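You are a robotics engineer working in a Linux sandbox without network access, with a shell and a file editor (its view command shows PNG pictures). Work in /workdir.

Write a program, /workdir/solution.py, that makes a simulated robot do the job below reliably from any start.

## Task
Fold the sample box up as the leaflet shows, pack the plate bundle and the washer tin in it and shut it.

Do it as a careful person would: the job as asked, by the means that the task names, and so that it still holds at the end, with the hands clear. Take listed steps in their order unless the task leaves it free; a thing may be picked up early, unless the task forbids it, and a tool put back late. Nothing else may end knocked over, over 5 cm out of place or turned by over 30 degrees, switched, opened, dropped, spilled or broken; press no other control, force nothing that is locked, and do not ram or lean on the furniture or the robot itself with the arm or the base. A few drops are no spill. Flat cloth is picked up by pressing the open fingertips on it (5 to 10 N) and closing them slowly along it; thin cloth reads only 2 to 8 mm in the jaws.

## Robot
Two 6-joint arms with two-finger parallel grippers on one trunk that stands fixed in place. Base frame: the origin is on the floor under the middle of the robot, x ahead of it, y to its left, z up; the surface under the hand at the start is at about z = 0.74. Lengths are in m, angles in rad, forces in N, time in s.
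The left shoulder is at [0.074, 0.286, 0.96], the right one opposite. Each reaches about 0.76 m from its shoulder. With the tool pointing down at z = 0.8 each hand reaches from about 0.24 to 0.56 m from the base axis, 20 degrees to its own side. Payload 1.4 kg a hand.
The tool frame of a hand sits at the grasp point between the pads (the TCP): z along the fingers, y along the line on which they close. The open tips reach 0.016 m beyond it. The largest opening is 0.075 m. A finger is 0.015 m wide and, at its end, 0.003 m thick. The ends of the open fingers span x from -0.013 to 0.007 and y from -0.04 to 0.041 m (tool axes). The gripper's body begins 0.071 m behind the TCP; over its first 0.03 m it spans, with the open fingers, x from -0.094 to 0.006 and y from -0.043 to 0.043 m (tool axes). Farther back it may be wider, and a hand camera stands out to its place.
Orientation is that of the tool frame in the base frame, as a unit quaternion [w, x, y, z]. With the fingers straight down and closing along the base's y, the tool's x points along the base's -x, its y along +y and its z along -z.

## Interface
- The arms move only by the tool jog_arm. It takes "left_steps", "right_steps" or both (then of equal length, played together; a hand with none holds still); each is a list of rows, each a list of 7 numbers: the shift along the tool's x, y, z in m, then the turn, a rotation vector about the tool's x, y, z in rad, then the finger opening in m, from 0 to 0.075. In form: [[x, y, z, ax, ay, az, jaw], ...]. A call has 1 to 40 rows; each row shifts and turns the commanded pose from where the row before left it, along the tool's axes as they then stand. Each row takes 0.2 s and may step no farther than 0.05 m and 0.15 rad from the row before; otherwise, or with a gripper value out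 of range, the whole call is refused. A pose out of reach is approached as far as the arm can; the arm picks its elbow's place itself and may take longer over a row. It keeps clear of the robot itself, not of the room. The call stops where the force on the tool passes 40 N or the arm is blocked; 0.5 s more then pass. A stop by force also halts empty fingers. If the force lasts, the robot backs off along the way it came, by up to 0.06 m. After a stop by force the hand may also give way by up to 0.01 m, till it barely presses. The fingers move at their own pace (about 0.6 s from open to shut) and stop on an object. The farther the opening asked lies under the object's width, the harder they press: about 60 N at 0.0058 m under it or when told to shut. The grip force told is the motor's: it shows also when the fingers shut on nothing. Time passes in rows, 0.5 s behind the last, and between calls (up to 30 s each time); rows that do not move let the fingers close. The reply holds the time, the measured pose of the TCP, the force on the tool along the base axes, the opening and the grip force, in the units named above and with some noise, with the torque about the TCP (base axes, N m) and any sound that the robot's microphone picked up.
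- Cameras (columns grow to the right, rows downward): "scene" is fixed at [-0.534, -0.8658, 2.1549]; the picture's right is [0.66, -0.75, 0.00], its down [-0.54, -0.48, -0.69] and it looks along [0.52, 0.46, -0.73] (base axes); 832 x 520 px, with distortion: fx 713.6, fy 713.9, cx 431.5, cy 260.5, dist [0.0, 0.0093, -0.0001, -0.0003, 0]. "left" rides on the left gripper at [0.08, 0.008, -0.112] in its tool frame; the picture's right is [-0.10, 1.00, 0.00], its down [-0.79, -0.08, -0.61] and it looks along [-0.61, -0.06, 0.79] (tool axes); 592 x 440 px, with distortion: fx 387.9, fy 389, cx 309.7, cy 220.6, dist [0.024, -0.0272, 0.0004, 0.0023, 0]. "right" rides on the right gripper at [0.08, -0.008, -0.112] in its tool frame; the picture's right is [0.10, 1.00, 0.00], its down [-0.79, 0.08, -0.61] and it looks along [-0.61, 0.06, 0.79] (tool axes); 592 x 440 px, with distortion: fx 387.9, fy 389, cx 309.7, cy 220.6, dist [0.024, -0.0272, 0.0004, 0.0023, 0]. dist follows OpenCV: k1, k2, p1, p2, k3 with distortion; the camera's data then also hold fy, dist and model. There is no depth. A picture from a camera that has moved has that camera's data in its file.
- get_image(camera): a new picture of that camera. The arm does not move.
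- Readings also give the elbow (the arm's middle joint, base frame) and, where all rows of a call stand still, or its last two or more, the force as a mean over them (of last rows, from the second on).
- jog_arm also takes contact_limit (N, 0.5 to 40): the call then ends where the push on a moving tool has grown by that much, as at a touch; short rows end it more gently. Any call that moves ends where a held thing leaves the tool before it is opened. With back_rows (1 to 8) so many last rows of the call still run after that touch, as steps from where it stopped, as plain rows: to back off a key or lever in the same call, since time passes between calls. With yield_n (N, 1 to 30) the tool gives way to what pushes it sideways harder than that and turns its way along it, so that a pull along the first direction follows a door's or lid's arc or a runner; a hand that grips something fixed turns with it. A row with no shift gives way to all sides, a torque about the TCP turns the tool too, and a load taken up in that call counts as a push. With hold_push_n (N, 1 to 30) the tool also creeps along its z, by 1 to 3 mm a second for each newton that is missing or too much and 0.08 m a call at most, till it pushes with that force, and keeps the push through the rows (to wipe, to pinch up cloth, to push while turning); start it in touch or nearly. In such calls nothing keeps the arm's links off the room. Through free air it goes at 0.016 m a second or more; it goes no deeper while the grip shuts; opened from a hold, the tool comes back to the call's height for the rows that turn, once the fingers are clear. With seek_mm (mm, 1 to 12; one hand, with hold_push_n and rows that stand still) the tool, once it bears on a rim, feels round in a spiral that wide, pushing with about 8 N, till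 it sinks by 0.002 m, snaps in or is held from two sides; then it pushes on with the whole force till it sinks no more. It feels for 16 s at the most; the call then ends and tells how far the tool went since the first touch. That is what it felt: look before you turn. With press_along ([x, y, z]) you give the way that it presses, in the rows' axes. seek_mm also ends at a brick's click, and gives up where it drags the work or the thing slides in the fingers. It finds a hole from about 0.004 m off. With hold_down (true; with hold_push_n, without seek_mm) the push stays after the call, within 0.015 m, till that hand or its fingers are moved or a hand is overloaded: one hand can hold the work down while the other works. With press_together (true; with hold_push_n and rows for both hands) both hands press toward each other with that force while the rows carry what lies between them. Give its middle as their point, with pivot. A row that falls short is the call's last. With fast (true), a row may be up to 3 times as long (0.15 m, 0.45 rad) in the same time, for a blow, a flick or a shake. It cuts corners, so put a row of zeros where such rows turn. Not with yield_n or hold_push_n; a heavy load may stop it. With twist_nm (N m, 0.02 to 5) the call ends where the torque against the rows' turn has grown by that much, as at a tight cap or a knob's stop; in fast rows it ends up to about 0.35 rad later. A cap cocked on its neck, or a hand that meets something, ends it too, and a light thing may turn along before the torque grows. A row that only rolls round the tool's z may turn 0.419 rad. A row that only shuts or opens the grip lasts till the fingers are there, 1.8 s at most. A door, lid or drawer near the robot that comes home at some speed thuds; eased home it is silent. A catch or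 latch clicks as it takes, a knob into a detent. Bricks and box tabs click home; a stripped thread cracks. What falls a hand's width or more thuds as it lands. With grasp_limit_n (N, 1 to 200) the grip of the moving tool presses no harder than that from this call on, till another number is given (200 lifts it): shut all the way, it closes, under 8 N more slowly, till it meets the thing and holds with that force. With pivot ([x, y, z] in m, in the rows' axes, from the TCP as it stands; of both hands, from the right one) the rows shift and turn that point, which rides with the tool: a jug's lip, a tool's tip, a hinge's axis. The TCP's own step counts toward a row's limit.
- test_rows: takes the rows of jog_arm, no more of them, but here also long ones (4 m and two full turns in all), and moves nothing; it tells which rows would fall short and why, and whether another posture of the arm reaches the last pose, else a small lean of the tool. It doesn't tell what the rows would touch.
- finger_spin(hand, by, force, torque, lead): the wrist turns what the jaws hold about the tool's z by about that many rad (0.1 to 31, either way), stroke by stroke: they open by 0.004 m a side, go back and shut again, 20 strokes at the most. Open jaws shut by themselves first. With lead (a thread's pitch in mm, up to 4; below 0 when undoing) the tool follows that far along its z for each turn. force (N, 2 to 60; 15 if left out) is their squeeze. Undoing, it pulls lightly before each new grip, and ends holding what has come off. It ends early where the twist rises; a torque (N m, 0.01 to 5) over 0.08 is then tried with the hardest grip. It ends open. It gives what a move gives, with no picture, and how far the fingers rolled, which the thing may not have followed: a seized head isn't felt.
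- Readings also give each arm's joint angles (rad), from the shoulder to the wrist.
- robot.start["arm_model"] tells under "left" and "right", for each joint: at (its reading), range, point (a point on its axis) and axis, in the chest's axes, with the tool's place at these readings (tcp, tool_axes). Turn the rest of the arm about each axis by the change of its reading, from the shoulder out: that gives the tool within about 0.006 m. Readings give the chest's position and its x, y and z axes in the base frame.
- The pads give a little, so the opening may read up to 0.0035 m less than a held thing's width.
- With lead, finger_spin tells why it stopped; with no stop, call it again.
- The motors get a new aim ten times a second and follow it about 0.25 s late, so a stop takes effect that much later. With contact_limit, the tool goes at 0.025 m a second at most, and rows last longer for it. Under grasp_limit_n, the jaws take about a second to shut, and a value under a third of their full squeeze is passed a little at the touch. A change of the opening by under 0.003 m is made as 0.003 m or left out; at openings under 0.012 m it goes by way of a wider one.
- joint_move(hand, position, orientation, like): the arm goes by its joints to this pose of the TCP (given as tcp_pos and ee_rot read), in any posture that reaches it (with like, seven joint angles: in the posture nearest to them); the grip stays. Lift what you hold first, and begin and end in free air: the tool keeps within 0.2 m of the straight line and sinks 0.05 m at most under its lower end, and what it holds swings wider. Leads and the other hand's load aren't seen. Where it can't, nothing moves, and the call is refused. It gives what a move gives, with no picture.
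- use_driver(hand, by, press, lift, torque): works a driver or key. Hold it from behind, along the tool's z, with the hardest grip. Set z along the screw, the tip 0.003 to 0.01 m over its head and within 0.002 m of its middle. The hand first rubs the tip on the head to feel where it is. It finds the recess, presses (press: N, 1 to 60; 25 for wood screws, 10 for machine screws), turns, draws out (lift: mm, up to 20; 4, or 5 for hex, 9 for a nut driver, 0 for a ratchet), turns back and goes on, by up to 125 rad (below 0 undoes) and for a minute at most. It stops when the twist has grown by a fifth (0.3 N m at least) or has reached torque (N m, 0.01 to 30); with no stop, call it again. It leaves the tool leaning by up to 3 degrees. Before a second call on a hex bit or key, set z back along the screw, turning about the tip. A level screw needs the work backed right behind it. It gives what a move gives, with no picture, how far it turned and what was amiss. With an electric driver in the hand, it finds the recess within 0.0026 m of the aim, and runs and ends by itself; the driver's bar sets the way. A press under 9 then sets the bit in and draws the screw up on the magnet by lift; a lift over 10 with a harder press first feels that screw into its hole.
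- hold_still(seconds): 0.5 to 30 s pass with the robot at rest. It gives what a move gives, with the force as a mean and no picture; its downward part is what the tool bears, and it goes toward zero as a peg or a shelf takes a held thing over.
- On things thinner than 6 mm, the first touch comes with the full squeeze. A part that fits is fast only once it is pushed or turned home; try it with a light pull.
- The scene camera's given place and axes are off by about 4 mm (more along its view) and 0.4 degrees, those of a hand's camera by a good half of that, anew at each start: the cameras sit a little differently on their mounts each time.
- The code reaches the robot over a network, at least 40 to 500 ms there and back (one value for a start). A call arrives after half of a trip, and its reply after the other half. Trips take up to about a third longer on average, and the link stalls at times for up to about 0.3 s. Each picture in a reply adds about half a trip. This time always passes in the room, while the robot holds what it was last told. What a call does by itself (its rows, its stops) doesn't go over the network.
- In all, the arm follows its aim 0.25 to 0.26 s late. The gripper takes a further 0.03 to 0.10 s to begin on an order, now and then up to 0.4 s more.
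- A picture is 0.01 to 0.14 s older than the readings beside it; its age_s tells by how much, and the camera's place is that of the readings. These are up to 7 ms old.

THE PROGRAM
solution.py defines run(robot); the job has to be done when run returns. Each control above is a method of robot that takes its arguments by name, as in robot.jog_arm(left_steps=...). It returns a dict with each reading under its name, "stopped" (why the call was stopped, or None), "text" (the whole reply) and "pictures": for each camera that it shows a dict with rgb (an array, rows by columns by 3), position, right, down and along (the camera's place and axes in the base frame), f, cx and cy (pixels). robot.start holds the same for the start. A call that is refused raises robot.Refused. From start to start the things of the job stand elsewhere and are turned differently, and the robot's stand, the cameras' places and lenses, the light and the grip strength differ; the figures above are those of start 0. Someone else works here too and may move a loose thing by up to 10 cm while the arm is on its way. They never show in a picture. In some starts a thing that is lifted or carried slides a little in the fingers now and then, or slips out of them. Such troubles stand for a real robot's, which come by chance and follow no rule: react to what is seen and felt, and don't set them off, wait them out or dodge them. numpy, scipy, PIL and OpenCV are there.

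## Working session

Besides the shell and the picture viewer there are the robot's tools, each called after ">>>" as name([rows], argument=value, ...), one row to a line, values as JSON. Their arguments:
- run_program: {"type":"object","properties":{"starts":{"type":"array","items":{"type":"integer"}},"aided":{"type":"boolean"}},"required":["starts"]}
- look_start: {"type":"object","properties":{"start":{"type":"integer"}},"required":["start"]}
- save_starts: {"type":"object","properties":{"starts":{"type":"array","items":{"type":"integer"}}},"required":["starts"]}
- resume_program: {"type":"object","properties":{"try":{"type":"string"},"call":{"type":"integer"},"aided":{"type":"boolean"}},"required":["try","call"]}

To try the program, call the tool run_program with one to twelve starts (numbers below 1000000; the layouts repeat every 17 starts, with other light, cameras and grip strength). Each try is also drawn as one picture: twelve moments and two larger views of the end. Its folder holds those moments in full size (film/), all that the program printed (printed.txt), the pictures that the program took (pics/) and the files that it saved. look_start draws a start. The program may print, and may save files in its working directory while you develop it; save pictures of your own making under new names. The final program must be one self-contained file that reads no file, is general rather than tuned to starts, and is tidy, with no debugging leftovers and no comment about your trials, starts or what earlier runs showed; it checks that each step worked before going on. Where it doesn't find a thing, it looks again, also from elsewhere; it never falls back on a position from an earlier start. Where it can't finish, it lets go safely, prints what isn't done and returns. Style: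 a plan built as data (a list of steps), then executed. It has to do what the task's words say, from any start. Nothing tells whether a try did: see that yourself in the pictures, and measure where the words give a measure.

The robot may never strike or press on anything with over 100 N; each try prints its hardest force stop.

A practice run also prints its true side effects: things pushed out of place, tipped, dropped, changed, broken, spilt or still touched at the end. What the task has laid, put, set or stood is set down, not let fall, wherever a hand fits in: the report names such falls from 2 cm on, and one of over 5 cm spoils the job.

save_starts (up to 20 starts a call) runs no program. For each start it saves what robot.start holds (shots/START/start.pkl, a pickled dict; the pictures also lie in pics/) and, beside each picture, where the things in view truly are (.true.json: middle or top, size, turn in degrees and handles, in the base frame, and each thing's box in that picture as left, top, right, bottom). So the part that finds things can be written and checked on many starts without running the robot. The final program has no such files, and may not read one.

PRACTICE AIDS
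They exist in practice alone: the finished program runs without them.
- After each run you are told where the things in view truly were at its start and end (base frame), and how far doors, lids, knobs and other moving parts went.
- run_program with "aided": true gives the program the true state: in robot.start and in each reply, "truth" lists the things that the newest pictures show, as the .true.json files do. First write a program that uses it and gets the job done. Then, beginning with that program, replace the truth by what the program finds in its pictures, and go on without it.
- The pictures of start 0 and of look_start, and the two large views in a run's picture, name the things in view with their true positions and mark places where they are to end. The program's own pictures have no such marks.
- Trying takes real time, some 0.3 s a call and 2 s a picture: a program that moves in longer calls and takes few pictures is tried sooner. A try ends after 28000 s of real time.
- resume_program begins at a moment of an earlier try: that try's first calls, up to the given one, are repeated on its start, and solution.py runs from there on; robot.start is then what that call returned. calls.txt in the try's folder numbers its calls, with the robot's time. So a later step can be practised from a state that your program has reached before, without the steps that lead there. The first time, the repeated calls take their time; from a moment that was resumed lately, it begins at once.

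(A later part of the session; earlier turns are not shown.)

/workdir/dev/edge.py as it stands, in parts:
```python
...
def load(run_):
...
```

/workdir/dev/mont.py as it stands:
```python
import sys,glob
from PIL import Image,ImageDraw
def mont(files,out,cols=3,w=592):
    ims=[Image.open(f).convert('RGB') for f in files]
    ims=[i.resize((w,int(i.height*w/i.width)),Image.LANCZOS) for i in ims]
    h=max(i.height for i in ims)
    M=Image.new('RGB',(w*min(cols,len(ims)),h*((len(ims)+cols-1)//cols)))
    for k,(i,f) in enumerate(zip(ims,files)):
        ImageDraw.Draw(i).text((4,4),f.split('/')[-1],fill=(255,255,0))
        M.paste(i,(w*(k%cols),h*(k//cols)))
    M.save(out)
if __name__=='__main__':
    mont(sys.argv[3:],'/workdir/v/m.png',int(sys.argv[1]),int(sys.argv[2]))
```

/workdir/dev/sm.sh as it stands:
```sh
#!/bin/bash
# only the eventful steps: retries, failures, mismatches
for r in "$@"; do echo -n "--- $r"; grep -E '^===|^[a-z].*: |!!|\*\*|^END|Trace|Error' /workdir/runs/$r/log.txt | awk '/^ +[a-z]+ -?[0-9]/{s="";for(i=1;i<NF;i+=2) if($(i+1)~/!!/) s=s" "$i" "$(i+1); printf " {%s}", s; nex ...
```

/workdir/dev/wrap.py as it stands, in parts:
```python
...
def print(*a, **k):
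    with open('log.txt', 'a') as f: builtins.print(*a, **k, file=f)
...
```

>>> run_program(starts=[312,313,314,315,316,317,318,319,320,321,322,323])

```text
start 312: the program ran to its end; ended at 1172 s after 416 calls; force stops 0; side effects: none; picture: runs/148_start312/film.png
truly, at the start (base frame, m): sample box middle [0.387, 0.093, 0.741], turned 145.0 degrees; plate bundle middle [0.295, -0.389, 0.748], turned 17.0 degrees; sample box inside top [0.386, 0.092, 0.743], turned 145.0 degrees; washer tin middle [0.393, -0.365, 0.748], turned -52.0 degrees; folded work shirt middle [0.39, 0.496, 0.769], turned -89.0 degrees; folded work shirt middle [0.407, 0.501, 0.749], turned -91.0 degrees; sample box right front ear middle [0.357, 0.247, 0.741], turned to -0.0 degrees (shut 90.0, open 0.0); sample box left lid wing middle [0.346, -0.143, 0.741], turned to 0.0 degrees (shut 90.0, open 0.0); sample box lid flap middle [0.206, -0.161, 0.741], turned to 0.0 degrees (shut 90.0, open 0.0); sample box right side middle [0.294, 0.16, 0.741], turned to -0.0 degrees (shut 90.0, open 0.0); sample box lid middle [0.264, -0.08, 0.741], turned to -0.0 degrees (shut 90.0, open 0.0); sample box inner wall middle [0.486, 0.233, 0.741], turned to -0.0 degrees (shut 90.0, open 0.0); sample box wall top middle [0.469, 0.208, 0.741], turned to -0.0 degrees (shut 90.0, open 0.0); sample box front wall middle [0.451, 0.183, 0.741], turned to -0.0 degrees (shut 90.0, open 0.0); sample box left back ear middle [0.418, -0.06, 0.741], turned to 0.0 degrees (shut 90.0, open 0.0); sample box back wall middle [0.324, 0.004, 0.741], turned to -0.0 degrees (shut 90.0, open 0.0)
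truly, at the end (base frame, m): sample box middle [0.407, 0.06, 0.741], turned -178.0 degrees; folded work shirt middle [0.39, 0.496, 0.769], turned -89.0 degrees; folded work shirt middle [0.407, 0.501, 0.749], turned -91.0 degrees; sample box wall top middle [0.404, 0.139, 0.796], turned to 90.6 degrees (shut 90.0, open 0.0); sample box front wall middle [0.404, 0.142, 0.769], turned to 89.5 degrees (shut 90.0, open 0.0); sample box lid flap middle [0.404, 0.13, 0.767], turned to 85.2 degrees (shut 90.0, open 0.0); blue work shirt middle [0.738, -0.437, 0.788], its own corners (two of the hem, then the upper outer ends) [[0.644, -0.446, 0.748], [0.748, -0.418, 0.746], [0.657, -0.566, 0.756], [0.669, -0.378, 0.745]], the middle of its top edge [0.848, -0.47, 0.748], 12% lying open
truly, parts that move: sample box right front ear turns from 90 (shut) to 0 (open) degrees: -0 at the start, -11.7 to 156.6 on the way, 89.6 at the end; sample box left lid wing turns from 90 (shut) to 0 (open) degrees: 0 at the start, 0 to 172 on the way, 102.1 at the end; sample box lid flap turns from 90 (shut) to 0 (open) degrees: 0 at the start, -0.1 to 116.1 on the way, 85.2 at the end; sample box right side turns from 90 (shut) to 0 (open) degrees: -0 at the start, -0 to 140.4 on the way, 89.9 at the end; sample box lid turns from 90 (shut) to 0 (open) degrees: -0 at the start, -1.2 to 94.6 on the way, 94.6 at the end; sample box inner wall turns from 90 (shut) to 0 (open) degrees: -0 at the start, -0 to 103.8 on the way, 88.7 at the end; sample box wall top turns from 90 (shut) to 0 (open) degrees: -0 at the start, -0 to 97.4 on the way, 90.6 at the end; sample box front wall turns from 90 (shut) to 0 (open) degrees: -0 at the start, -0.1 to 90.7 on the way, 89.5 at the end
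END None

start 313: the program ran to its end; ended at 1142 s after 395 calls; force stops 0; side effects: none; picture: runs/148_start313/film.png
truly, at the start (base frame, m): sample box middle [0.271, 0.124, 0.741], turned -152.0 degrees; plate bundle middle [0.288, -0.235, 0.748], turned -9.0 degrees; sample box inside top [0.272, 0.123, 0.743], turned -152.0 degrees; washer tin middle [0.407, -0.251, 0.748], turned -107.0 degrees; sample box back wall middle [0.322, 0.028, 0.741], turned to -0.0 degrees (shut 90.0, open 0.0); sample box right side middle [0.17, 0.07, 0.741], turned to -0.0 degrees (shut 90.0, open 0.0); sample box right back ear middle [0.221, -0.025, 0.741], turned to 0.0 degrees (shut 90.0, open 0.0); sample box front wall middle [0.219, 0.22, 0.741], turned to -0.0 degrees (shut 90.0, open 0.0); sample box left side middle [0.372, 0.178, 0.741], turned to -0.0 degrees (shut 90.0, open 0.0); sample box left back ear middle [0.422, 0.083, 0.741], turned to 0.0 degrees (shut 90.0, open 0.0); sample box wall top middle [0.205, 0.248, 0.741], turned to -0.0 degrees (shut 90.0, open 0.0); sample box lid middle [0.371, -0.064, 0.741], turned to 0.0 degrees (shut 90.0, open 0.0); sample box right lid wing middle [0.282, -0.116, 0.741], turned to 0.0 degrees (shut 90.0, open 0.0); sample box left front ear middle [0.321, 0.273, 0.741], turned to -0.0 degrees (shut 90.0, open 0.0); sample box inner wall middle [0.19, 0.275, 0.741], turned to -0.0 degrees (shut 90.0, open 0.0); sample box left lid wing middle [0.464, -0.018, 0.741], turned to 0.0 degrees (shut 90.0, open 0.0)
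truly, at the end (base frame, m): folded work shirt middle [0.339, 0.596, 0.769], turned -89.0 degrees; sample box wall top middle [0.385, 0.177, 0.797], turned to 89.8 degrees (shut 90.0, open 0.0); sample box front wall middle [0.385, 0.18, 0.769], turned to 89.5 degrees (shut 90.0, open 0.0); blue work shirt middle [0.689, -0.338, 0.788], its own corners (two of the hem, then the upper outer ends) [[0.595, -0.347, 0.748], [0.7, -0.319, 0.746], [0.61, -0.468, 0.756], [0.62, -0.279, 0.745]], the middle of its top edge [0.8, -0.37, 0.748], 12% lying open
truly, parts that move: sample box back wall turns from 90 (shut) to 0 (open) degrees: -0 at the start, -3.3 to 90.4 on the way, 87.9 at the end; sample box right side turns from 90 (shut) to 0 (open) degrees: -0 at the start, -0 to 140.4 on the way, 89.7 at the end; sample box right back ear turns from 90 (shut) to 0 (open) degrees: 0 at the start, -11.8 to 157.7 on the way, 89.5 at the end; sample box front wall turns from 90 (shut) to 0 (open) degrees: -0 at the start, -0.1 to 90.6 on the way, 89.5 at the end; sample box left side turns from 90 (shut) to 0 (open) degrees: -0 at the start, -0 to 143.5 on the way, 90.1 at the end; sample box left back ear turns from 90 (shut) to 0 (open) degrees: 0 at the start, -15.5 to 154.1 on the way, 89.5 at the end; sample box wall top turns from 90 (shut) to 0 (open) degrees: -0 at the start, -0 to 97.6 on the way, 89.8 at the end; sample box lid turns from 90 (shut) to 0 (open) degrees: 0 at the start, -1.1 to 94.5 on the way, 94.5 at the end
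END None

start 314: the program ran to its end; ended at 1059 s after 336 calls; force stops 0; side effects: none; picture: runs/148_start314/film.png
truly, at the start (base frame, m): sample box middle [0.358, 0.105, 0.741], turned 162.0 degrees; plate bundle middle [0.372, -0.386, 0.748], turned 29.0 degrees; sample box inside top [0.358, 0.103, 0.743], turned 162.0 degrees; washer tin middle [0.518, -0.299, 0.748], turned -108.0 degrees; sample box right side middle [0.249, 0.14, 0.741], turned to -0.0 degrees (shut 90.0, open 0.0); sample box back wall middle [0.324, 0.001, 0.741], turned to -0.0 degrees (shut 90.0, open 0.0); sample box right back ear middle [0.216, 0.038, 0.741], turned to 0.0 degrees (shut 90.0, open 0.0); sample box front wall middle [0.392, 0.209, 0.741], turned to -0.0 degrees (shut 90.0, open 0.0); sample box left side middle [0.467, 0.069, 0.741], turned to -0.0 degrees (shut 90.0, open 0.0); sample box right front ear middle [0.283, 0.242, 0.741], turned to -0.0 degrees (shut 90.0, open 0.0); sample box left back ear middle [0.433, -0.033, 0.741], turned to 0.0 degrees (shut 90.0, open 0.0); sample box wall top middle [0.401, 0.238, 0.741], turned to -0.0 degrees (shut 90.0, open 0.0); sample box lid middle [0.292, -0.098, 0.741], turned to -0.0 degrees (shut 90.0, open 0.0); sample box left front ear middle [0.5, 0.172, 0.741], turned to -0.0 degrees (shut 90.0, open 0.0); sample box inner wall middle [0.411, 0.267, 0.741], turned to -0.0 degrees (shut 90.0, open 0.0); sample box right lid wing middle [0.193, -0.069, 0.741], turned to 0.0 degrees (shut 90.0, open 0.0)
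truly, at the end (base frame, m): folded work shirt middle [0.44, 0.496, 0.769], turned -89.0 degrees; sample box wall top middle [0.39, 0.154, 0.797], turned to 89.6 degrees (shut 90.0, open 0.0); sample box front wall middle [0.39, 0.157, 0.769], turned to 89.5 degrees (shut 90.0, open 0.0)
truly, parts that move: sample box right side turns from 90 (shut) to 0 (open) degrees: -0 at the start, -0 to 141.3 on the way, 89.9 at the end; sample box back wall turns from 90 (shut) to 0 (open) degrees: -0 at the start, -3.5 to 90.4 on the way, 87.9 at the end; sample box right back ear turns from 90 (shut) to 0 (open) degrees: 0 at the start, -13.7 to 158.5 on the way, 89.5 at the end; sample box front wall turns from 90 (shut) to 0 (open) degrees: -0 at the start, -0.1 to 90.6 on the way, 89.5 at the end; sample box left side turns from 90 (shut) to 0 (open) degrees: -0 at the start, -0 to 141.6 on the way, 89.7 at the end; sample box right front ear turns from 90 (shut) to 0 (open) degrees: -0 at the start, -13.7 to 153.6 on the way, 89.6 at the end; sample box left back ear turns from 90 (shut) to 0 (open) degrees: 0 at the start, -11.3 to 152.2 on the way, 89.5 at the end; sample box wall top turns from 90 (shut) to 0 (open) degrees: -0 at the start, -0 to 97.5 on the way, 89.6 at the end
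END None

start 315: the program ran to its end; ended at 1161 s after 389 calls; force stops 0; side effects: none; picture: runs/148_start315/film.png
truly, at the start (base frame, m): sample box middle [0.492, 0.219, 0.741], turned 170.0 degrees; plate bundle middle [0.5, -0.188, 0.748], turned -80.0 degrees; sample box inside top [0.492, 0.217, 0.743], turned 170.0 degrees; washer tin middle [0.625, -0.223, 0.748], turned -94.0 degrees; sample box right front ear middle [0.398, 0.344, 0.741], turned to -0.0 degrees (shut 90.0, open 0.0); folded work shirt middle [0.54, 0.646, 0.769], turned -89.0 degrees; folded work shirt middle [0.557, 0.651, 0.749], turned -91.0 degrees; sample box inner wall middle [0.521, 0.387, 0.741], turned to 0.0 degrees (shut 90.0, open 0.0); sample box wall top middle [0.516, 0.357, 0.741], turned to -0.0 degrees (shut 90.0, open 0.0); sample box front wall middle [0.511, 0.327, 0.741], turned to -0.0 degrees (shut 90.0, open 0.0); sample box right side middle [0.38, 0.238, 0.741], turned to -0.0 degrees (shut 90.0, open 0.0); top tool cabinet drawer middle [-0.05, -0.617, 0.872], slid to 0.0 (shut 0.0, open 0.375); second tool cabinet drawer middle [-0.05, -0.617, 0.779], slid to 0.0 (shut 0.0, open 0.375)
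truly, at the end (base frame, m): folded work shirt middle [0.54, 0.646, 0.769], turned -89.0 degrees; folded work shirt middle [0.557, 0.651, 0.749], turned -91.0 degrees; sample box wall top middle [0.431, 0.167, 0.797], turned to 90.0 degrees (shut 90.0, open 0.0); sample box front wall middle [0.431, 0.17, 0.769], turned to 89.5 degrees (shut 90.0, open 0.0); sample box inner wall middle [0.431, 0.163, 0.769], turned to 89.2 degrees (shut 90.0, open 0.0); top tool cabinet drawer middle [-0.05, -0.617, 0.872], slid to 0.0 (shut 0.0, open 0.375)
truly, parts that move: sample box right front ear turns from 90 (shut) to 0 (open) degrees: -0 at the start, -6.8 to 155.6 on the way, 89.6 at the end; sample box inner wall turns from 90 (shut) to 0 (open) degrees: 0 at the start, 0 to 102.3 on the way, 89.2 at the end; sample box wall top turns from 90 (shut) to 0 (open) degrees: -0 at the start, -0 to 96.8 on the way, 90 at the end; sample box front wall turns from 90 (shut) to 0 (open) degrees: -0 at the start, -0.1 to 90.8 on the way, 89.5 at the end; sample box right side turns from 90 (shut) to 0 (open) degrees: -0 at the start, -0.2 to 139.5 on the way, 89.7 at the end; top tool cabinet drawer slides from 0 (shut) to 375 (open) mm: 0 at the start, 0 to 0 on the way, 0 at the end; second tool cabinet drawer slides from 0 (shut) to 375 (open) mm: 0 at the start, 0 to 0 on the way, 0 at the end; sample box right back ear turns from 90 (shut) to 0 (open) degrees: 0 at the start, -6.9 to 156.5 on the way, 89.5 at the end
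END None

start 316: the program ran to its end; ended at 1155 s after 371 calls; force stops 0; side effects: none; picture: runs/148_start316/film.png
truly, at the start (base frame, m): sample box middle [0.502, 0.142, 0.741], turned 145.0 degrees; plate bundle middle [0.371, -0.331, 0.748], turned 156.0 degrees; sample box inside top [0.501, 0.141, 0.743], turned 145.0 degrees; washer tin middle [0.507, -0.264, 0.748], turned -81.0 degrees; ear defenders middle [0.1, -0.85, 1.001], turned 170.0 degrees; folded work shirt middle [0.49, 0.546, 0.769], turned -89.0 degrees; sample box right front ear middle [0.471, 0.296, 0.741], turned to -0.0 degrees (shut 90.0, open 0.0); folded work shirt middle [0.507, 0.551, 0.749], turned -91.0 degrees; sample box right side middle [0.408, 0.208, 0.741], turned to -0.0 degrees (shut 90.0, open 0.0); sample box right back ear middle [0.346, 0.12, 0.741], turned to 0.0 degrees (shut 90.0, open 0.0); top tool cabinet drawer middle [-0.1, -0.717, 0.872], slid to 0.0 (shut 0.0, open 0.375); sample box front wall middle [0.565, 0.232, 0.741], turned to -0.0 degrees (shut 90.0, open 0.0); sample box wall top middle [0.583, 0.257, 0.741], turned to -0.0 degrees (shut 90.0, open 0.0); sample box inner wall middle [0.6, 0.282, 0.741], turned to -0.0 degrees (shut 90.0, open 0.0)
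truly, at the end (base frame, m): sample box middle [0.399, 0.09, 0.741], turned 179.0 degrees; folded work shirt middle [0.49, 0.546, 0.769], turned -89.0 degrees; sample box wall top middle [0.401, 0.168, 0.797], turned to 90.2 degrees (shut 90.0, open 0.0); sample box front wall middle [0.401, 0.171, 0.769], turned to 89.5 degrees (shut 90.0, open 0.0); sample box lid flap middle [0.401, 0.16, 0.767], turned to 85.2 degrees (shut 90.0, open 0.0); ear defenders middle [0.1, -0.85, 1.001], turned 170.0 degrees
truly, parts that move: sample box right front ear turns from 90 (shut) to 0 (open) degrees: -0 at the start, -12.9 to 154.3 on the way, 89.6 at the end; sample box right side turns from 90 (shut) to 0 (open) degrees: -0 at the start, -0 to 140.9 on the way, 90 at the end; sample box right back ear turns from 90 (shut) to 0 (open) degrees: 0 at the start, -12.8 to 154.4 on the way, 89.5 at the end; top tool cabinet drawer slides from 0 (shut) to 375 (open) mm: 0 at the start, 0 to 0 on the way, 0 at the end; sample box front wall turns from 90 (shut) to 0 (open) degrees: -0 at the start, -0.1 to 90.8 on the way, 89.5 at the end; sample box wall top turns from 90 (shut) to 0 (open) degrees: -0 at the start, -0 to 97.8 on the way, 90.2 at the end; sample box inner wall turns from 90 (shut) to 0 (open) degrees: -0 at the start, -0 to 108.6 on the way, 89.1 at the end; sample box right lid wing turns from 90 (shut) to 0 (open) degrees: 0 at the start, 0 to 172 on the way, 102.2 at the end
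END None

start 317: the program ran to its end; ended at 1126 s after 349 calls; force stops 0; side effects: none; picture: runs/148_start317/film.png
truly, at the start (base frame, m): sample box middle [0.434, 0.087, 0.741], turned -180.0 degrees; plate bundle middle [0.375, -0.301, 0.748], turned -54.0 degrees; sample box inside top [0.434, 0.085, 0.743], turned -180.0 degrees; washer tin middle [0.567, -0.323, 0.748], turned -119.0 degrees; folded work shirt middle [0.49, 0.546, 0.769], turned -89.0 degrees; folded work shirt middle [0.507, 0.551, 0.749], turned -91.0 degrees; sample box inner wall middle [0.434, 0.257, 0.741], turned to -0.0 degrees (shut 90.0, open 0.0); sample box wall top middle [0.434, 0.227, 0.741], turned to -0.0 degrees (shut 90.0, open 0.0); sample box right front ear middle [0.32, 0.194, 0.741], turned to -0.0 degrees (shut 90.0, open 0.0); sample box front wall middle [0.434, 0.196, 0.741], turned to -0.0 degrees (shut 90.0, open 0.0); sample box left front ear middle [0.548, 0.195, 0.741], turned to -0.0 degrees (shut 90.0, open 0.0); sample box lid flap middle [0.435, -0.226, 0.741], turned to 0.0 degrees (shut 90.0, open 0.0); sample box right side middle [0.32, 0.087, 0.741], turned to -0.0 degrees (shut 90.0, open 0.0)
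truly, at the end (base frame, m): sample box middle [0.395, 0.095, 0.741], turned -179.0 degrees; folded work shirt middle [0.49, 0.546, 0.769], turned -89.0 degrees; folded work shirt middle [0.507, 0.551, 0.749], turned -91.0 degrees; sample box wall top middle [0.394, 0.173, 0.797], turned to 89.8 degrees (shut 90.0, open 0.0); sample box front wall middle [0.394, 0.176, 0.769], turned to 89.5 degrees (shut 90.0, open 0.0); sample box inner wall middle [0.395, 0.169, 0.769], turned to 89.4 degrees (shut 90.0, open 0.0)
truly, parts that move: sample box inner wall turns from 90 (shut) to 0 (open) degrees: -0 at the start, -0 to 108.1 on the way, 89.4 at the end; sample box wall top turns from 90 (shut) to 0 (open) degrees: -0 at the start, -0 to 97.3 on the way, 89.8 at the end; sample box right front ear turns from 90 (shut) to 0 (open) degrees: -0 at the start, -13.4 to 154.7 on the way, 89.6 at the end; sample box front wall turns from 90 (shut) to 0 (open) degrees: -0 at the start, -0.1 to 90.7 on the way, 89.5 at the end; sample box left front ear turns from 90 (shut) to 0 (open) degrees: -0 at the start, -14.4 to 153.8 on the way, 89.6 at the end; sample box lid flap turns from 90 (shut) to 0 (open) degrees: 0 at the start, 0 to 117.1 on the way, 85.2 at the end; sample box right side turns from 90 (shut) to 0 (open) degrees: -0 at the start, -0 to 141.2 on the way, 90 at the end; sample box right back ear turns from 90 (shut) to 0 (open) degrees: 0 at the start, -13.4 to 157.9 on the way, 89.5 at the end
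END None

start 318: the program ran to its end; ended at 1155 s after 358 calls; force stops 0; side effects: none; picture: runs/148_start318/film.png
truly, at the start (base frame, m): sample box middle [0.48, 0.096, 0.741], turned 176.0 degrees; plate bundle middle [0.396, -0.318, 0.748], turned -71.0 degrees; sample box inside top [0.48, 0.095, 0.743], turned 176.0 degrees; washer tin middle [0.573, -0.367, 0.748], turned -72.0 degrees; folded work shirt middle [0.49, 0.496, 0.769], turned -89.0 degrees; folded work shirt middle [0.507, 0.501, 0.749], turned -91.0 degrees; sample box right front ear middle [0.373, 0.211, 0.741], turned to -0.0 degrees (shut 90.0, open 0.0); sample box inner wall middle [0.491, 0.267, 0.741], turned to -0.0 degrees (shut 90.0, open 0.0); sample box wall top middle [0.489, 0.236, 0.741], turned to -0.0 degrees (shut 90.0, open 0.0); sample box front wall middle [0.487, 0.205, 0.741], turned to -0.0 degrees (shut 90.0, open 0.0); sample box right side middle [0.366, 0.103, 0.741], turned to -0.0 degrees (shut 90.0, open 0.0); top tool cabinet drawer middle [-0.1, -0.767, 0.872], slid to 0.0 (shut 0.0, open 0.375); sample box left front ear middle [0.6, 0.197, 0.741], turned to -0.0 degrees (shut 90.0, open 0.0)
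truly, at the end (base frame, m): folded work shirt middle [0.49, 0.496, 0.769], turned -89.0 degrees; sample box wall top middle [0.391, 0.188, 0.797], turned to 90.1 degrees (shut 90.0, open 0.0); sample box front wall middle [0.391, 0.191, 0.769], turned to 89.5 degrees (shut 90.0, open 0.0); sample box lid flap middle [0.391, 0.18, 0.767], turned to 85.3 degrees (shut 90.0, open 0.0); sample box lid middle [0.393, 0.102, 0.793], turned to 94.5 degrees (shut 90.0, open 0.0)
truly, parts that move: sample box right front ear turns from 90 (shut) to 0 (open) degrees: -0 at the start, -11.7 to 157.9 on the way, 89.6 at the end; sample box inner wall turns from 90 (shut) to 0 (open) degrees: -0 at the start, -0 to 110.3 on the way, 89.1 at the end; sample box wall top turns from 90 (shut) to 0 (open) degrees: -0 at the start, -0 to 97.4 on the way, 90.1 at the end; sample box front wall turns from 90 (shut) to 0 (open) degrees: -0 at the start, -0.1 to 90.6 on the way, 89.5 at the end; sample box right side turns from 90 (shut) to 0 (open) degrees: -0 at the start, -0 to 140.4 on the way, 90 at the end; top tool cabinet drawer slides from 0 (shut) to 375 (open) mm: 0 at the start, 0 to 0 on the way, 0 at the end; sample box left front ear turns from 90 (shut) to 0 (open) degrees: -0 at the start, -17.3 to 155.5 on the way, 89.6 at the end; sample box right back ear turns from 90 (shut) to 0 (open) degrees: 0 at the start, -11.7 to 153 on the way, 89.5 at the end
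END None

start 319: the program ran to its end; ended at 1247 s after 393 calls; force stops 0; side effects: none; picture: runs/148_start319/film.png
truly, at the start (base frame, m): sample box middle [0.513, 0.202, 0.741], turned 162.0 degrees; plate bundle middle [0.499, -0.233, 0.748], turned 55.0 degrees; sample box inside top [0.512, 0.2, 0.743], turned 162.0 degrees; washer tin middle [0.631, -0.16, 0.748], turned -94.0 degrees; sample box right back ear middle [0.371, 0.134, 0.741], turned to 0.0 degrees (shut 90.0, open 0.0); sample box right side middle [0.404, 0.237, 0.741], turned to -0.0 degrees (shut 90.0, open 0.0); sample box back wall middle [0.479, 0.098, 0.741], turned to -0.0 degrees (shut 90.0, open 0.0); sample box right lid wing middle [0.348, 0.027, 0.741], turned to 0.0 degrees (shut 90.0, open 0.0); sample box right front ear middle [0.437, 0.339, 0.741], turned to -0.0 degrees (shut 90.0, open 0.0); sample box lid middle [0.447, -0.001, 0.741], turned to 0.0 degrees (shut 90.0, open 0.0); sample box front wall middle [0.546, 0.306, 0.741], turned to -0.0 degrees (shut 90.0, open 0.0); sample box left back ear middle [0.588, 0.064, 0.741], turned to 0.0 degrees (shut 90.0, open 0.0); sample box wall top middle [0.556, 0.335, 0.741], turned to -0.0 degrees (shut 90.0, open 0.0); sample box left side middle [0.621, 0.167, 0.741], turned to -0.0 degrees (shut 90.0, open 0.0); sample box lid flap middle [0.417, -0.096, 0.741], turned to 0.0 degrees (shut 90.0, open 0.0); sample box left lid wing middle [0.545, -0.036, 0.741], turned to 0.0 degrees (shut 90.0, open 0.0)
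truly, at the end (base frame, m): sample box middle [0.436, 0.104, 0.741], turned -179.0 degrees; folded work shirt middle [0.54, 0.646, 0.769], turned -89.0 degrees; folded work shirt middle [0.557, 0.651, 0.749], turned -91.0 degrees; sample box wall top middle [0.435, 0.182, 0.797], turned to 89.2 degrees (shut 90.0, open 0.0); sample box front wall middle [0.435, 0.186, 0.769], turned to 89.5 degrees (shut 90.0, open 0.0); sample box inner wall middle [0.435, 0.179, 0.769], turned to 90.1 degrees (shut 90.0, open 0.0); top tool cabinet drawer middle [-0.05, -0.617, 0.872], slid to 0.0 (shut 0.0, open 0.375)
truly, parts that move: sample box right back ear turns from 90 (shut) to 0 (open) degrees: 0 at the start, -9.2 to 158 on the way, 89.5 at the end; sample box right side turns from 90 (shut) to 0 (open) degrees: -0 at the start, -0.2 to 140.6 on the way, 90.1 at the end; sample box back wall turns from 90 (shut) to 0 (open) degrees: -0 at the start, -2.5 to 90.4 on the way, 87.9 at the end; sample box right lid wing turns from 90 (shut) to 0 (open) degrees: 0 at the start, 0 to 172 on the way, 102.2 at the end; sample box right front ear turns from 90 (shut) to 0 (open) degrees: -0 at the start, -9 to 153.9 on the way, 89.6 at the end; sample box lid turns from 90 (shut) to 0 (open) degrees: 0 at the start, -1.3 to 94.5 on the way, 94.5 at the end; sample box front wall turns from 90 (shut) to 0 (open) degrees: -0 at the start, -0.2 to 90.6 on the way, 89.5 at the end; sample box left back ear turns from 90 (shut) to 0 (open) degrees: 0 at the start, -13.3 to 151.1 on the way, 89.5 at the end
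END None

start 320: the program ran to its end; ended at 1130 s after 375 calls; force stops 0; side effects: none; picture: runs/148_start320/film.png
truly, at the start (base frame, m): sample box middle [0.487, 0.222, 0.741], turned 161.0 degrees; plate bundle middle [0.425, -0.236, 0.748], turned 11.0 degrees; sample box inside top [0.487, 0.221, 0.743], turned 161.0 degrees; washer tin middle [0.516, -0.221, 0.748], turned -92.0 degrees; sample box right front ear middle [0.413, 0.361, 0.741], turned to -0.0 degrees (shut 90.0, open 0.0); sample box right side middle [0.379, 0.259, 0.741], turned to -0.0 degrees (shut 90.0, open 0.0); folded work shirt middle [0.489, 0.596, 0.769], turned -89.0 degrees; folded work shirt middle [0.506, 0.601, 0.749], turned -91.0 degrees; sample box wall top middle [0.532, 0.355, 0.741], turned to -0.0 degrees (shut 90.0, open 0.0); sample box inner wall middle [0.542, 0.384, 0.741], turned to -0.0 degrees (shut 90.0, open 0.0); sample box front wall middle [0.522, 0.326, 0.741], turned to -0.0 degrees (shut 90.0, open 0.0); sample box right back ear middle [0.345, 0.157, 0.741], turned to 0.0 degrees (shut 90.0, open 0.0); top tool cabinet drawer middle [-0.1, -0.667, 0.872], slid to 0.0 (shut 0.0, open 0.375)
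truly, at the end (base frame, m): folded work shirt middle [0.489, 0.596, 0.769], turned -89.0 degrees; folded work shirt middle [0.506, 0.601, 0.749], turned -91.0 degrees; sample box wall top middle [0.393, 0.175, 0.797], turned to 90.1 degrees (shut 90.0, open 0.0); sample box front wall middle [0.393, 0.178, 0.769], turned to 89.5 degrees (shut 90.0, open 0.0); sample box inner wall middle [0.393, 0.171, 0.769], turned to 89.2 degrees (shut 90.0, open 0.0)
truly, parts that move: sample box right front ear turns from 90 (shut) to 0 (open) degrees: -0 at the start, -8 to 155.2 on the way, 89.6 at the end; sample box right side turns from 90 (shut) to 0 (open) degrees: -0 at the start, -0.1 to 138.6 on the way, 90.1 at the end; sample box wall top turns from 90 (shut) to 0 (open) degrees: -0 at the start, -0 to 97.4 on the way, 90.1 at the end; sample box inner wall turns from 90 (shut) to 0 (open) degrees: -0 at the start, -0 to 103 on the way, 89.2 at the end; sample box front wall turns from 90 (shut) to 0 (open) degrees: -0 at the start, -0.1 to 90.7 on the way, 89.5 at the end; sample box right back ear turns from 90 (shut) to 0 (open) degrees: 0 at the start, -8 to 156.4 on the way, 89.5 at the end; top tool cabinet drawer slides from 0 (shut) to 375 (open) mm: 0 at the start, 0 to 0 on the way, 0 at the end; sample box right lid wing turns from 90 (shut) to 0 (open) degrees: 0 at the start, 0 to 172 on the way, 102 at the end
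END None

start 321: the program ran to its end; ended at 2359 s after 765 calls; force stops 1, the hardest at 40 N; side effects: none; picture: runs/148_start321/film.png
truly, at the start (base frame, m): sample box middle [0.326, 0.072, 0.741], turned -3.0 degrees; plate bundle middle [0.261, -0.228, 0.748], turned -57.0 degrees; sample box inside top [0.326, 0.074, 0.743], turned -3.0 degrees; washer tin middle [0.406, -0.211, 0.748], turned -77.0 degrees; sample box back wall middle [0.332, 0.181, 0.741], turned to -0.0 degrees (shut 90.0, open 0.0); sample box left side middle [0.212, 0.079, 0.741], turned to -0.0 degrees (shut 90.0, open 0.0); sample box right side middle [0.44, 0.065, 0.741], turned to -0.0 degrees (shut 90.0, open 0.0); sample box front wall middle [0.32, -0.037, 0.741], turned to -0.0 degrees (shut 90.0, open 0.0); sample box inner wall middle [0.316, -0.098, 0.741], turned to 0.0 degrees (shut 90.0, open 0.0); sample box left back ear middle [0.218, 0.186, 0.741], turned to 0.0 degrees (shut 90.0, open 0.0); sample box right back ear middle [0.446, 0.173, 0.741], turned to 0.0 degrees (shut 90.0, open 0.0); sample box wall top middle [0.318, -0.068, 0.741], turned to -0.0 degrees (shut 90.0, open 0.0); sample box left front ear middle [0.206, -0.029, 0.741], turned to -0.0 degrees (shut 90.0, open 0.0); sample box right front ear middle [0.433, -0.042, 0.741], turned to -0.0 degrees (shut 90.0, open 0.0); sample box lid middle [0.338, 0.285, 0.741], turned to 0.0 degrees (shut 90.0, open 0.0); folding leaflet middle [0.588, 0.147, 0.873], turned -96.0 degrees
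truly, at the end (base frame, m): sample box middle [0.333, -0.083, 0.741], turned 9.0 degrees; folded work shirt middle [0.34, 0.646, 0.769], turned -89.0 degrees; sample box wall top middle [0.346, -0.161, 0.797], turned to 81.5 degrees (shut 90.0, open 0.0); sample box front wall middle [0.346, -0.164, 0.769], turned to 89.5 degrees (shut 90.0, open 0.0); sample box inner wall middle [0.345, -0.157, 0.77], turned to 97.7 degrees (shut 90.0, open 0.0); sample box lid flap middle [0.345, -0.153, 0.767], turned to 85.3 degrees (shut 90.0, open 0.0); ear defenders middle [-0.05, -0.75, 1.001], turned 170.0 degrees
truly, parts that move: sample box back wall turns from 90 (shut) to 0 (open) degrees: -0 at the start, -2.8 to 90.4 on the way, 87.9 at the end; sample box left side turns from 90 (shut) to 0 (open) degrees: -0 at the start, -0 to 141 on the way, 89.9 at the end; sample box right side turns from 90 (shut) to 0 (open) degrees: -0 at the start, -0 to 147.2 on the way, 90.1 at the end; sample box front wall turns from 90 (shut) to 0 (open) degrees: -0 at the start, -0.2 to 90.8 on the way, 89.5 at the end; sample box inner wall turns from 90 (shut) to 0 (open) degrees: 0 at the start, 0 to 116.7 on the way, 97.7 at the end; sample box left back ear turns from 90 (shut) to 0 (open) degrees: 0 at the start, -13.1 to 159.5 on the way, 89.5 at the end; sample box right back ear turns from 90 (shut) to 0 (open) degrees: 0 at the start, -25.7 to 154.9 on the way, 89.5 at the end; sample box wall top turns from 90 (shut) to 0 (open) degrees: -0 at the start, -0 to 88.7 on the way, 81.5 at the end
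END None

start 322: the program ran to its end; ended at 1379 s after 499 calls; force stops 0; side effects: none; picture: runs/148_start322/film.png
truly, at the start (base frame, m): sample box middle [0.391, 0.214, 0.741], turned 158.0 degrees; plate bundle middle [0.325, -0.231, 0.748], turned 177.0 degrees; sample box inside top [0.391, 0.212, 0.743], turned 158.0 degrees; washer tin middle [0.478, -0.208, 0.748], turned -114.0 degrees; sample box lid flap middle [0.275, -0.076, 0.741], turned to 0.0 degrees (shut 90.0, open 0.0); sample box lid middle [0.312, 0.016, 0.741], turned to -0.0 degrees (shut 90.0, open 0.0); sample box right lid wing middle [0.215, 0.052, 0.741], turned to 0.0 degrees (shut 90.0, open 0.0); sample box left lid wing middle [0.406, -0.026, 0.741], turned to 0.0 degrees (shut 90.0, open 0.0); sample box back wall middle [0.351, 0.113, 0.741], turned to -0.0 degrees (shut 90.0, open 0.0); sample box right back ear middle [0.246, 0.157, 0.741], turned to 0.0 degrees (shut 90.0, open 0.0); sample box right side middle [0.286, 0.257, 0.741], turned to -0.0 degrees (shut 90.0, open 0.0); sample box left back ear middle [0.457, 0.072, 0.741], turned to 0.0 degrees (shut 90.0, open 0.0); sample box left side middle [0.497, 0.171, 0.741], turned to -0.0 degrees (shut 90.0, open 0.0); sample box front wall middle [0.432, 0.315, 0.741], turned to -0.0 degrees (shut 90.0, open 0.0); sample box right front ear middle [0.326, 0.356, 0.741], turned to -0.0 degrees (shut 90.0, open 0.0); sample box wall top middle [0.444, 0.344, 0.741], turned to -0.0 degrees (shut 90.0, open 0.0)
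truly, at the end (base frame, m): sample box middle [0.389, 0.096, 0.741], turned -179.0 degrees; plate bundle middle [0.356, 0.089, 0.751], turned -89.0 degrees; sample box inside top [0.389, 0.095, 0.743], turned -179.0 degrees; washer tin middle [0.531, -0.153, 0.748], turned -122.0 degrees; folded work shirt middle [0.44, 0.596, 0.769], turned -89.0 degrees; folded work shirt middle [0.457, 0.601, 0.749], turned -91.0 degrees; sample box lid flap middle [0.392, -0.159, 0.873], turned to 67.0 degrees (shut 90.0, open 0.0); sample box wall top middle [0.388, 0.175, 0.797], turned to 89.9 degrees (shut 90.0, open 0.0); sample box front wall middle [0.388, 0.178, 0.769], turned to 89.5 degrees (shut 90.0, open 0.0); sample box inner wall middle [0.388, 0.171, 0.769], turned to 89.3 degrees (shut 90.0, open 0.0); ear defenders middle [0.05, -0.8, 1.001], turned 170.0 degrees; sample box right lid wing middle [0.312, -0.09, 0.83], turned to 98.0 degrees (shut 90.0, open 0.0); sample box lid middle [0.391, -0.097, 0.811], turned to -0.7 degrees (shut 90.0, open 0.0)
truly, parts that move: sample box lid flap turns from 90 (shut) to 0 (open) degrees: 0 at the start, 0 to 114.7 on the way, 67 at the end; sample box lid turns from 90 (shut) to 0 (open) degrees: -0 at the start, -1.2 to 11.9 on the way, -0.7 at the end; sample box right lid wing turns from 90 (shut) to 0 (open) degrees: 0 at the start, 0 to 164.3 on the way, 98 at the end; sample box left lid wing turns from 90 (shut) to 0 (open) degrees: 0 at the start, -0.1 to 172 on the way, 102.9 at the end; sample box back wall turns from 90 (shut) to 0 (open) degrees: -0 at the start, -2.5 to 88.7 on the way, 32.2 at the end; sample box right back ear turns from 90 (shut) to 0 (open) degrees: 0 at the start, -9.5 to 153.8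 on the way, 85.7 at the end; sample box right side turns from 90 (shut) to 0 (open) degrees: -0 at the start, -0 to 140.7 on the way, 89.9 at the end; sample box left back ear turns from 90 (shut) to 0 (open) degrees: 0 at the start, -12.1 to 150 on the way, 84.2 at the end
END pack the washer tin

start 323: the program ran to its end; ended at 1004 s after 303 calls; force stops 0; side effects: none; picture: runs/148_start323/film.png
truly, at the start (base frame, m): sample box middle [0.324, 0.105, 0.741], turned -174.0 degrees; plate bundle middle [0.347, -0.306, 0.748], turned -33.0 degrees; sample box inside top [0.325, 0.103, 0.743], turned -174.0 degrees; washer tin middle [0.473, -0.294, 0.748], turned -116.0 degrees; sample box back wall middle [0.337, -0.003, 0.741], turned to -0.0 degrees (shut 90.0, open 0.0); sample box right side middle [0.211, 0.092, 0.741], turned to -0.0 degrees (shut 90.0, open 0.0); sample box front wall middle [0.312, 0.214, 0.741], turned to -0.0 degrees (shut 90.0, open 0.0); sample box left side middle [0.438, 0.118, 0.741], turned to -0.0 degrees (shut 90.0, open 0.0); sample box right back ear middle [0.223, -0.015, 0.741], turned to 0.0 degrees (shut 90.0, open 0.0); sample box wall top middle [0.309, 0.244, 0.741], turned to -0.0 degrees (shut 90.0, open 0.0); sample box right front ear middle [0.199, 0.199, 0.741], turned to -0.0 degrees (shut 90.0, open 0.0); sample box left back ear middle [0.45, 0.011, 0.741], turned to 0.0 degrees (shut 90.0, open 0.0); sample box left front ear middle [0.426, 0.225, 0.741], turned to -0.0 degrees (shut 90.0, open 0.0); sample box inner wall middle [0.305, 0.275, 0.741], turned to 0.0 degrees (shut 90.0, open 0.0); sample box lid middle [0.348, -0.107, 0.741], turned to 0.0 degrees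 (shut 90.0, open 0.0); sample box right lid wing middle [0.246, -0.122, 0.741], turned to 0.0 degrees (shut 90.0, open 0.0)
truly, at the end (base frame, m): folded work shirt middle [0.39, 0.546, 0.769], turned -89.0 degrees; folded work shirt middle [0.407, 0.551, 0.749], turned -91.0 degrees; sample box wall top middle [0.377, 0.202, 0.797], turned to 90.0 degrees (shut 90.0, open 0.0); sample box front wall middle [0.377, 0.205, 0.769], turned to 89.5 degrees (shut 90.0, open 0.0); sample box lid middle [0.38, 0.117, 0.793], turned to 94.5 degrees (shut 90.0, open 0.0); sample box right side middle [0.293, 0.121, 0.769], turned to 89.9 degrees (shut 90.0, open 0.0)
truly, parts that move: sample box back wall turns from 90 (shut) to 0 (open) degrees: -0 at the start, -2.1 to 90.4 on the way, 87.9 at the end; sample box right side turns from 90 (shut) to 0 (open) degrees: -0 at the start, -0 to 141.6 on the way, 89.9 at the end; sample box front wall turns from 90 (shut) to 0 (open) degrees: -0 at the start, -0.1 to 90.5 on the way, 89.5 at the end; sample box left side turns from 90 (shut) to 0 (open) degrees: -0 at the start, -0 to 142.6 on the way, 89.7 at the end; sample box right back ear turns from 90 (shut) to 0 (open) degrees: 0 at the start, -11.4 to 158.2 on the way, 89.5 at the end; sample box wall top turns from 90 (shut) to 0 (open) degrees: -0 at the start, -0 to 96.7 on the way, 90 at the end; sample box right front ear turns from 90 (shut) to 0 (open) degrees: -0 at the start, -11.2 to 156.4 on the way, 89.6 at the end; sample box left back ear turns from 90 (shut) to 0 (open) degrees: 0 at the start, -13.5 to 150.7 on the way, 89.6 at the end
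END None
```

```bash
cd /workdir; dev/sm.sh 148_start322 148_start321 | cut -c1-210
```

```text
--- 148_start322
#313 1000s pack washer tin | !! #321 stopped in row 7 (right hand): the held thing left the tool; the commanded pose is | ** #321 heard: thud | an arm was stopped: stopped in row 7 (right hand): the held thing 
#329 1030s pack washer tin attempt 1 | the washer tin is not where it was
#346 1062s pack washer tin attempt 2 | the washer tin is not where it was
#365 1100s pack washer tin attempt 2 | the washer tin is not where it was
#384 1141s pack washer tin attempt 2 | the washer tin is not where it was
#403 1181s pack washer tin attempt 2 | the washer tin is not where it was
#422 1220s pack washer tin attempt 2 | the washer tin is not where it was
#441 1258s pack washer tin attempt 2 | the washer tin is not where it was
#460 1298s pack washer tin attempt 2 | the washer tin is not where it was
#479 1335s pack washer tin attempt 2 | the washer tin is not where it was | END pack the washer tin 1379s
--- 148_start321
#24 46s move plate bundle aside | !! #32 stopped in row 9 (right hand): the held thing left the tool; the commanded pose is  | ** #32 heard: thud | an arm was stopped: stopped in row 9 (right hand): the held th
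#40 78s move plate bundle aside attempt 1
#43 84s move plate bundle aside attempt 2 | ** #53 right hand out of reach, approached as far as the arm can: row 1 (row 1: the arm ca | an arm was stopped: out of reach
#63 123s move plate bundle aside attempt 2
#170 430s crack second side | ** #197 left hand out of reach, approached as far as the arm can: row 16 (row 16: the arm  | an arm was stopped: out of reach
#208 527s crack second side attempt 1
#299 855s crack front wall | !! #303 stopped in row 20 (left hand): the force on the tool passed its limit at 40 N (the | an arm was stopped: stopped in row 20 (left hand): the force on the tool passed its limi
#316 907s crack front wall attempt 1 | a hand finds no free way
#361 1042s crack front wall attempt 2 | a hand finds no free way
#368 1092s crack front wall attempt 2
#575 1815s see that far wing is in | the box is not to be made out
#593 1856s see that far wing is in attempt 1
#705 2203s pack washer tin | the fingers missed the washer tin
#722 2242s pack washer tin attempt 1
#746 2295s shut lid | END None 2359s
```

```bash
cd /workdir; awk '/=== .* pack the washer tin/{n++} n>=1 && n<=3' runs/148_start322/log.txt | grep -v "fit #" | cut -c1-170 | awk '/plan cost 100/{c++; if(c>3) next} {print}' | head -50; grep -n "washer tin" runs/148_start322/log.txt | head -8 | cut -c1-150
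```

```text
=== #313 1000s pack the washer tin attempt 0
    plan cost 0.1 option 0 of 30 {'r': ([-0.48, -0.0, -0.88], [0.88, 0.0, -0.48])} at [386.5  97.2] 0.0s
    spot #315 washer tin [ 559.7 -260.3    0. ] None
    plan cost 0.1 option 0 of 30 {'r': ([-0.48, -0.0, -0.88], [0.88, 0.0, -0.48])} at [386.5  97.2] 0.0s
    spot #317 washer tin [ 560.  -259.6    0. ] None
      #318 r aim [-170.1  358.4    4. ] miss [1.  1.8 2. ] F [-0.5 -0.9  0.3] w74.8
      #319 r grip 0 -> 51.7
      #320 r aim [-170.1  358.4   84. ] miss [ 0.7  3.8 -0.1] F [ 1.9 -0.  -1.8] w51.7
  !! #321 stopped in row 7 (right hand): the held thing left the tool; the commanded pose is now the measured 
  ** #321 heard: thud
pack the washer tin: an arm was stopped: stopped in row 7 (right hand): the held thing left the tool; the commanded pose is now the measured one
      #326 r grip 25 -> 25.2
  #329 1030s cpu140  base [385.9  97.5 180.6] err None tilt None
      bw 31 flap 66 nw 99 nbe 85 fw 103 fbe 84
=== #329 1030s pack the washer tin attempt 1
    spot #332 washer tin None None
    spot #335 washer tin [ 527.8 -150.     0. ] None
    plan cost 1.2 option 12 of 30 {'r': ([-0.34, -0.34, -0.88], [0.62, 0.62, -0.48])} at [385.9  97.5] 1.8s
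    spot #338 washer tin None None
pack the washer tin: the washer tin is not where it was
      #341 r aim [-137.9  259.5  111.9] miss [-0.4  1.2 -0.6] F [-2.7 -0.6  0.4] w74.8
      #342 r aim [-138.1  269.3  140.3] miss [ 1.   1.1 -1.7] F [ 1.  -0.8  0.2] w74.8
      #343 r aim [-138.3  279.2  168.6] miss [-0.2  0.5 -0.2] F [1.9 0.2 0.4] w74.8
  #346 1062s cpu144  base [386.9  98.2 180.7] err None tilt None
      bw 32 flap 66 nw 98 nbe 85 fw 103 fbe 84
=== #346 1062s pack the washer tin attempt 2
    plan cost 1.9 option 4 of 30 {'r': ([-0.64, -0.0, -0.76], [0.76, 0.0, -0.64])} at [386.9  98.2] 2.2s
    spot #348 washer tin None None
    spot #351 washer tin None None
    spot #354 washer tin [ 527.  -149.2    0. ] None
    plan cost 3.3 option 4 of 30 {'r': ([-0.64, -0.0, -0.76], [0.76, 0.0, -0.64])} at [386.9  98.2] 1.7s
    spot #357 washer tin None None
pack the washer tin: the washer tin is not where it was
      #360 r aim [-138.2  261.6  111.2] miss [ 0.9 -0.1 -1.7] F [-0.4  0.3 -0.1] w74.8
      #361 r aim [-138.5  275.2  138. ] miss [ 0.2  0.2 -0.6] F [ 0.6  0.6 -0.5] w74.8
      #362 r aim [-138.9  288.9  164.7] miss [ 0.4  0.2 -0.2] F [ 0.6  0.1 -0.5] w74.8
  #365 1100s cpu149  base [386.7  97.7 180.6] err None tilt None
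      bw 32 flap 67 nw 98 nbe 85 fw 103 fbe 84
27:    spot #8 washer tin [ 480.9 -202.1    0. ] None
37:    spot #25 washer tin [ 476.2 -205.     0. ] None
52:=== #38 71s move the washer tin aside attempt 0
53:    spot #40 washer tin [ 476.5 -209.     0. ] None
55:    spot #42 washer tin [ 472.8 -209.     0. ] None
62:    spot #51 washer tin [ 556.7 -263.6    0. ] None
351:=== #313 1000s pack the washer tin attempt 0
353:    spot #315 washer tin [ 559.7 -260.3    0. ] None
```

```bash
cd /workdir; sed -n '/def spot_item/,$p' src/05_sight.py; grep -n -B1 -A14 "^def item_pattern\|^ITEMS\|^Item " src/*.py | cut -c1-190 | head -50; cat > dev/pic.py <<'E'
import sys, glob, json, pickle, numpy as np
def pic(run, n, js={}):
    if run not in js: js[run]={f:json.load(open(f)) for f in sorted(glob.glob(f'/workdir/runs/{run}/pics/*.json')) if 'true' not in f and 'scene' not in f}
    d=pickle.load(open(f'/workdir/runs/{run}/sight{n:04d}.pkl','rb'))
    return d, min(js[run],key=lambda f:np.linalg.norm(np.array(js[run][f]['position'])-d['picture']['position'])).replace('.json','.png')
if __name__=='__main__': print(*[pic(sys.argv[1],int(n))[1] for n in sys.argv[2:]])
E
python3 dev/mont.py 3 480 $(python3 dev/pic.py 148_start322 332 335 338 348 354 357)
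```

```text
def spot_item(name, sights, near=None):
    """Where one of these pictures shows an item, anywhere or near a place; None if none does."""
    item, best = ITEMS[name], (0.55, None)
    xs, ys = (np.arange(0.12, 0.8, 0.006), np.arange(-0.65, 0.65, 0.006)) if near is None else near[:2, None] + np.arange(-0.13, 0.13, 0.004)
    for sight in sights:
        layer, middles = item.pattern[0][0], grid(xs, ys)
        seeds = cv2.dilate(sight.layers[layer], np.ones((5, 5)))
        points = np.c_[middles, np.full(len(middles), TABLE + 0.014)] + item.pattern[0][1][2] * [1, 1, 0]
        middles = middles[pick(seeds, sight.pixels(points)) > 0.5]
        if len(middles):
            places = np.vstack([np.c_[middles, np.full(len(middles), turn)] for turn in item.turns])
            places = around(best_place(sight, item.pattern, places)[1], 0.008, 0.001, 0 if is_round(name) else 0.2, 0.025)
            scores = sight.match(item.pattern, places)
            if scores.max() > best[0]:
                best = scores.max(), places[scores > scores.max() - 0.02].mean(0)
    return best[1]
src/05_sight.py-274-
src/05_sight.py:275:Item = namedtuple('Item', 'across length weight turns pattern')
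src/05_sight.py-276-
src/05_sight.py-277-
src/05_sight.py-278-def ring(radius, z):
src/05_sight.py-279-    turns = np.linspace(0, 2 * np.pi, 20, endpoint=False)
src/05_sight.py-280-    return np.c_[radius * np.cos(turns), radius * np.sin(turns), np.full(20, z)]
src/05_sight.py-281-
src/05_sight.py-282-
src/05_sight.py-283-def plate_pattern():
src/05_sight.py-284-    band, body = grid([-0.003, 0.003], np.linspace(-0.021, 0.021, 5), [0.014]), grid([-0.037, -0.011, 0.011, 0.037], [-0.021, 0, 0.021], [0.012])
src/05_sight.py-285-    beside = np.vstack([grid([-0.033, -0.015, 0.015, 0.033], [-0.029, 0.029], [0.009]), grid([-0.046, 0.046], [-0.016, 0.016], [0.009])])
src/05_sight.py-286-    return [('blue', band, 0.6 / len(band)), ('plain', body, 0.25 / len(body)), ('blue', body, -0.6 / len(body)), ('plain', beside, -0.15 / len(beside))]
src/05_sight.py-287-
src/05_sight.py-288-
src/05_sight.py:289:ITEMS = {'plate bundle': Item(0.047, 0.08, 3.8, np.arange(0, np.pi, 0.26), plate_pattern()),
src/05_sight.py-290-         'washer tin': Item(0.054, 0.054, 1.0, [0.0], [('red', ring(0.024, 0.014), 0.05), ('red', ring(0.032, 0.014), -0.05)])}
src/05_sight.py-291-
src/05_sight.py-292-
src/05_sight.py-293-def is_round(name):
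src/05_sight.py-294-    return len(ITEMS[name].turns) == 1
src/05_sight.py-295-
src/05_sight.py-296-
src/05_sight.py-297-def item_outline(name, T):
src/05_sight.py-298-    item = ITEMS[name]
src/05_sight.py-299-    return apply(T, ring(item.across / 2, 0) if is_round(name) else grid(*(np.linspace(-0.5, 0.5, 4) * size for size in (item.length, item.across)), [0]))
src/05_sight.py-300-
src/05_sight.py-301-
src/05_sight.py-302-def spot_item(name, sights, near=None):
src/05_sight.py-303-    """Where one of these pictures shows an item, anywhere or near a place; None if none does."""
```

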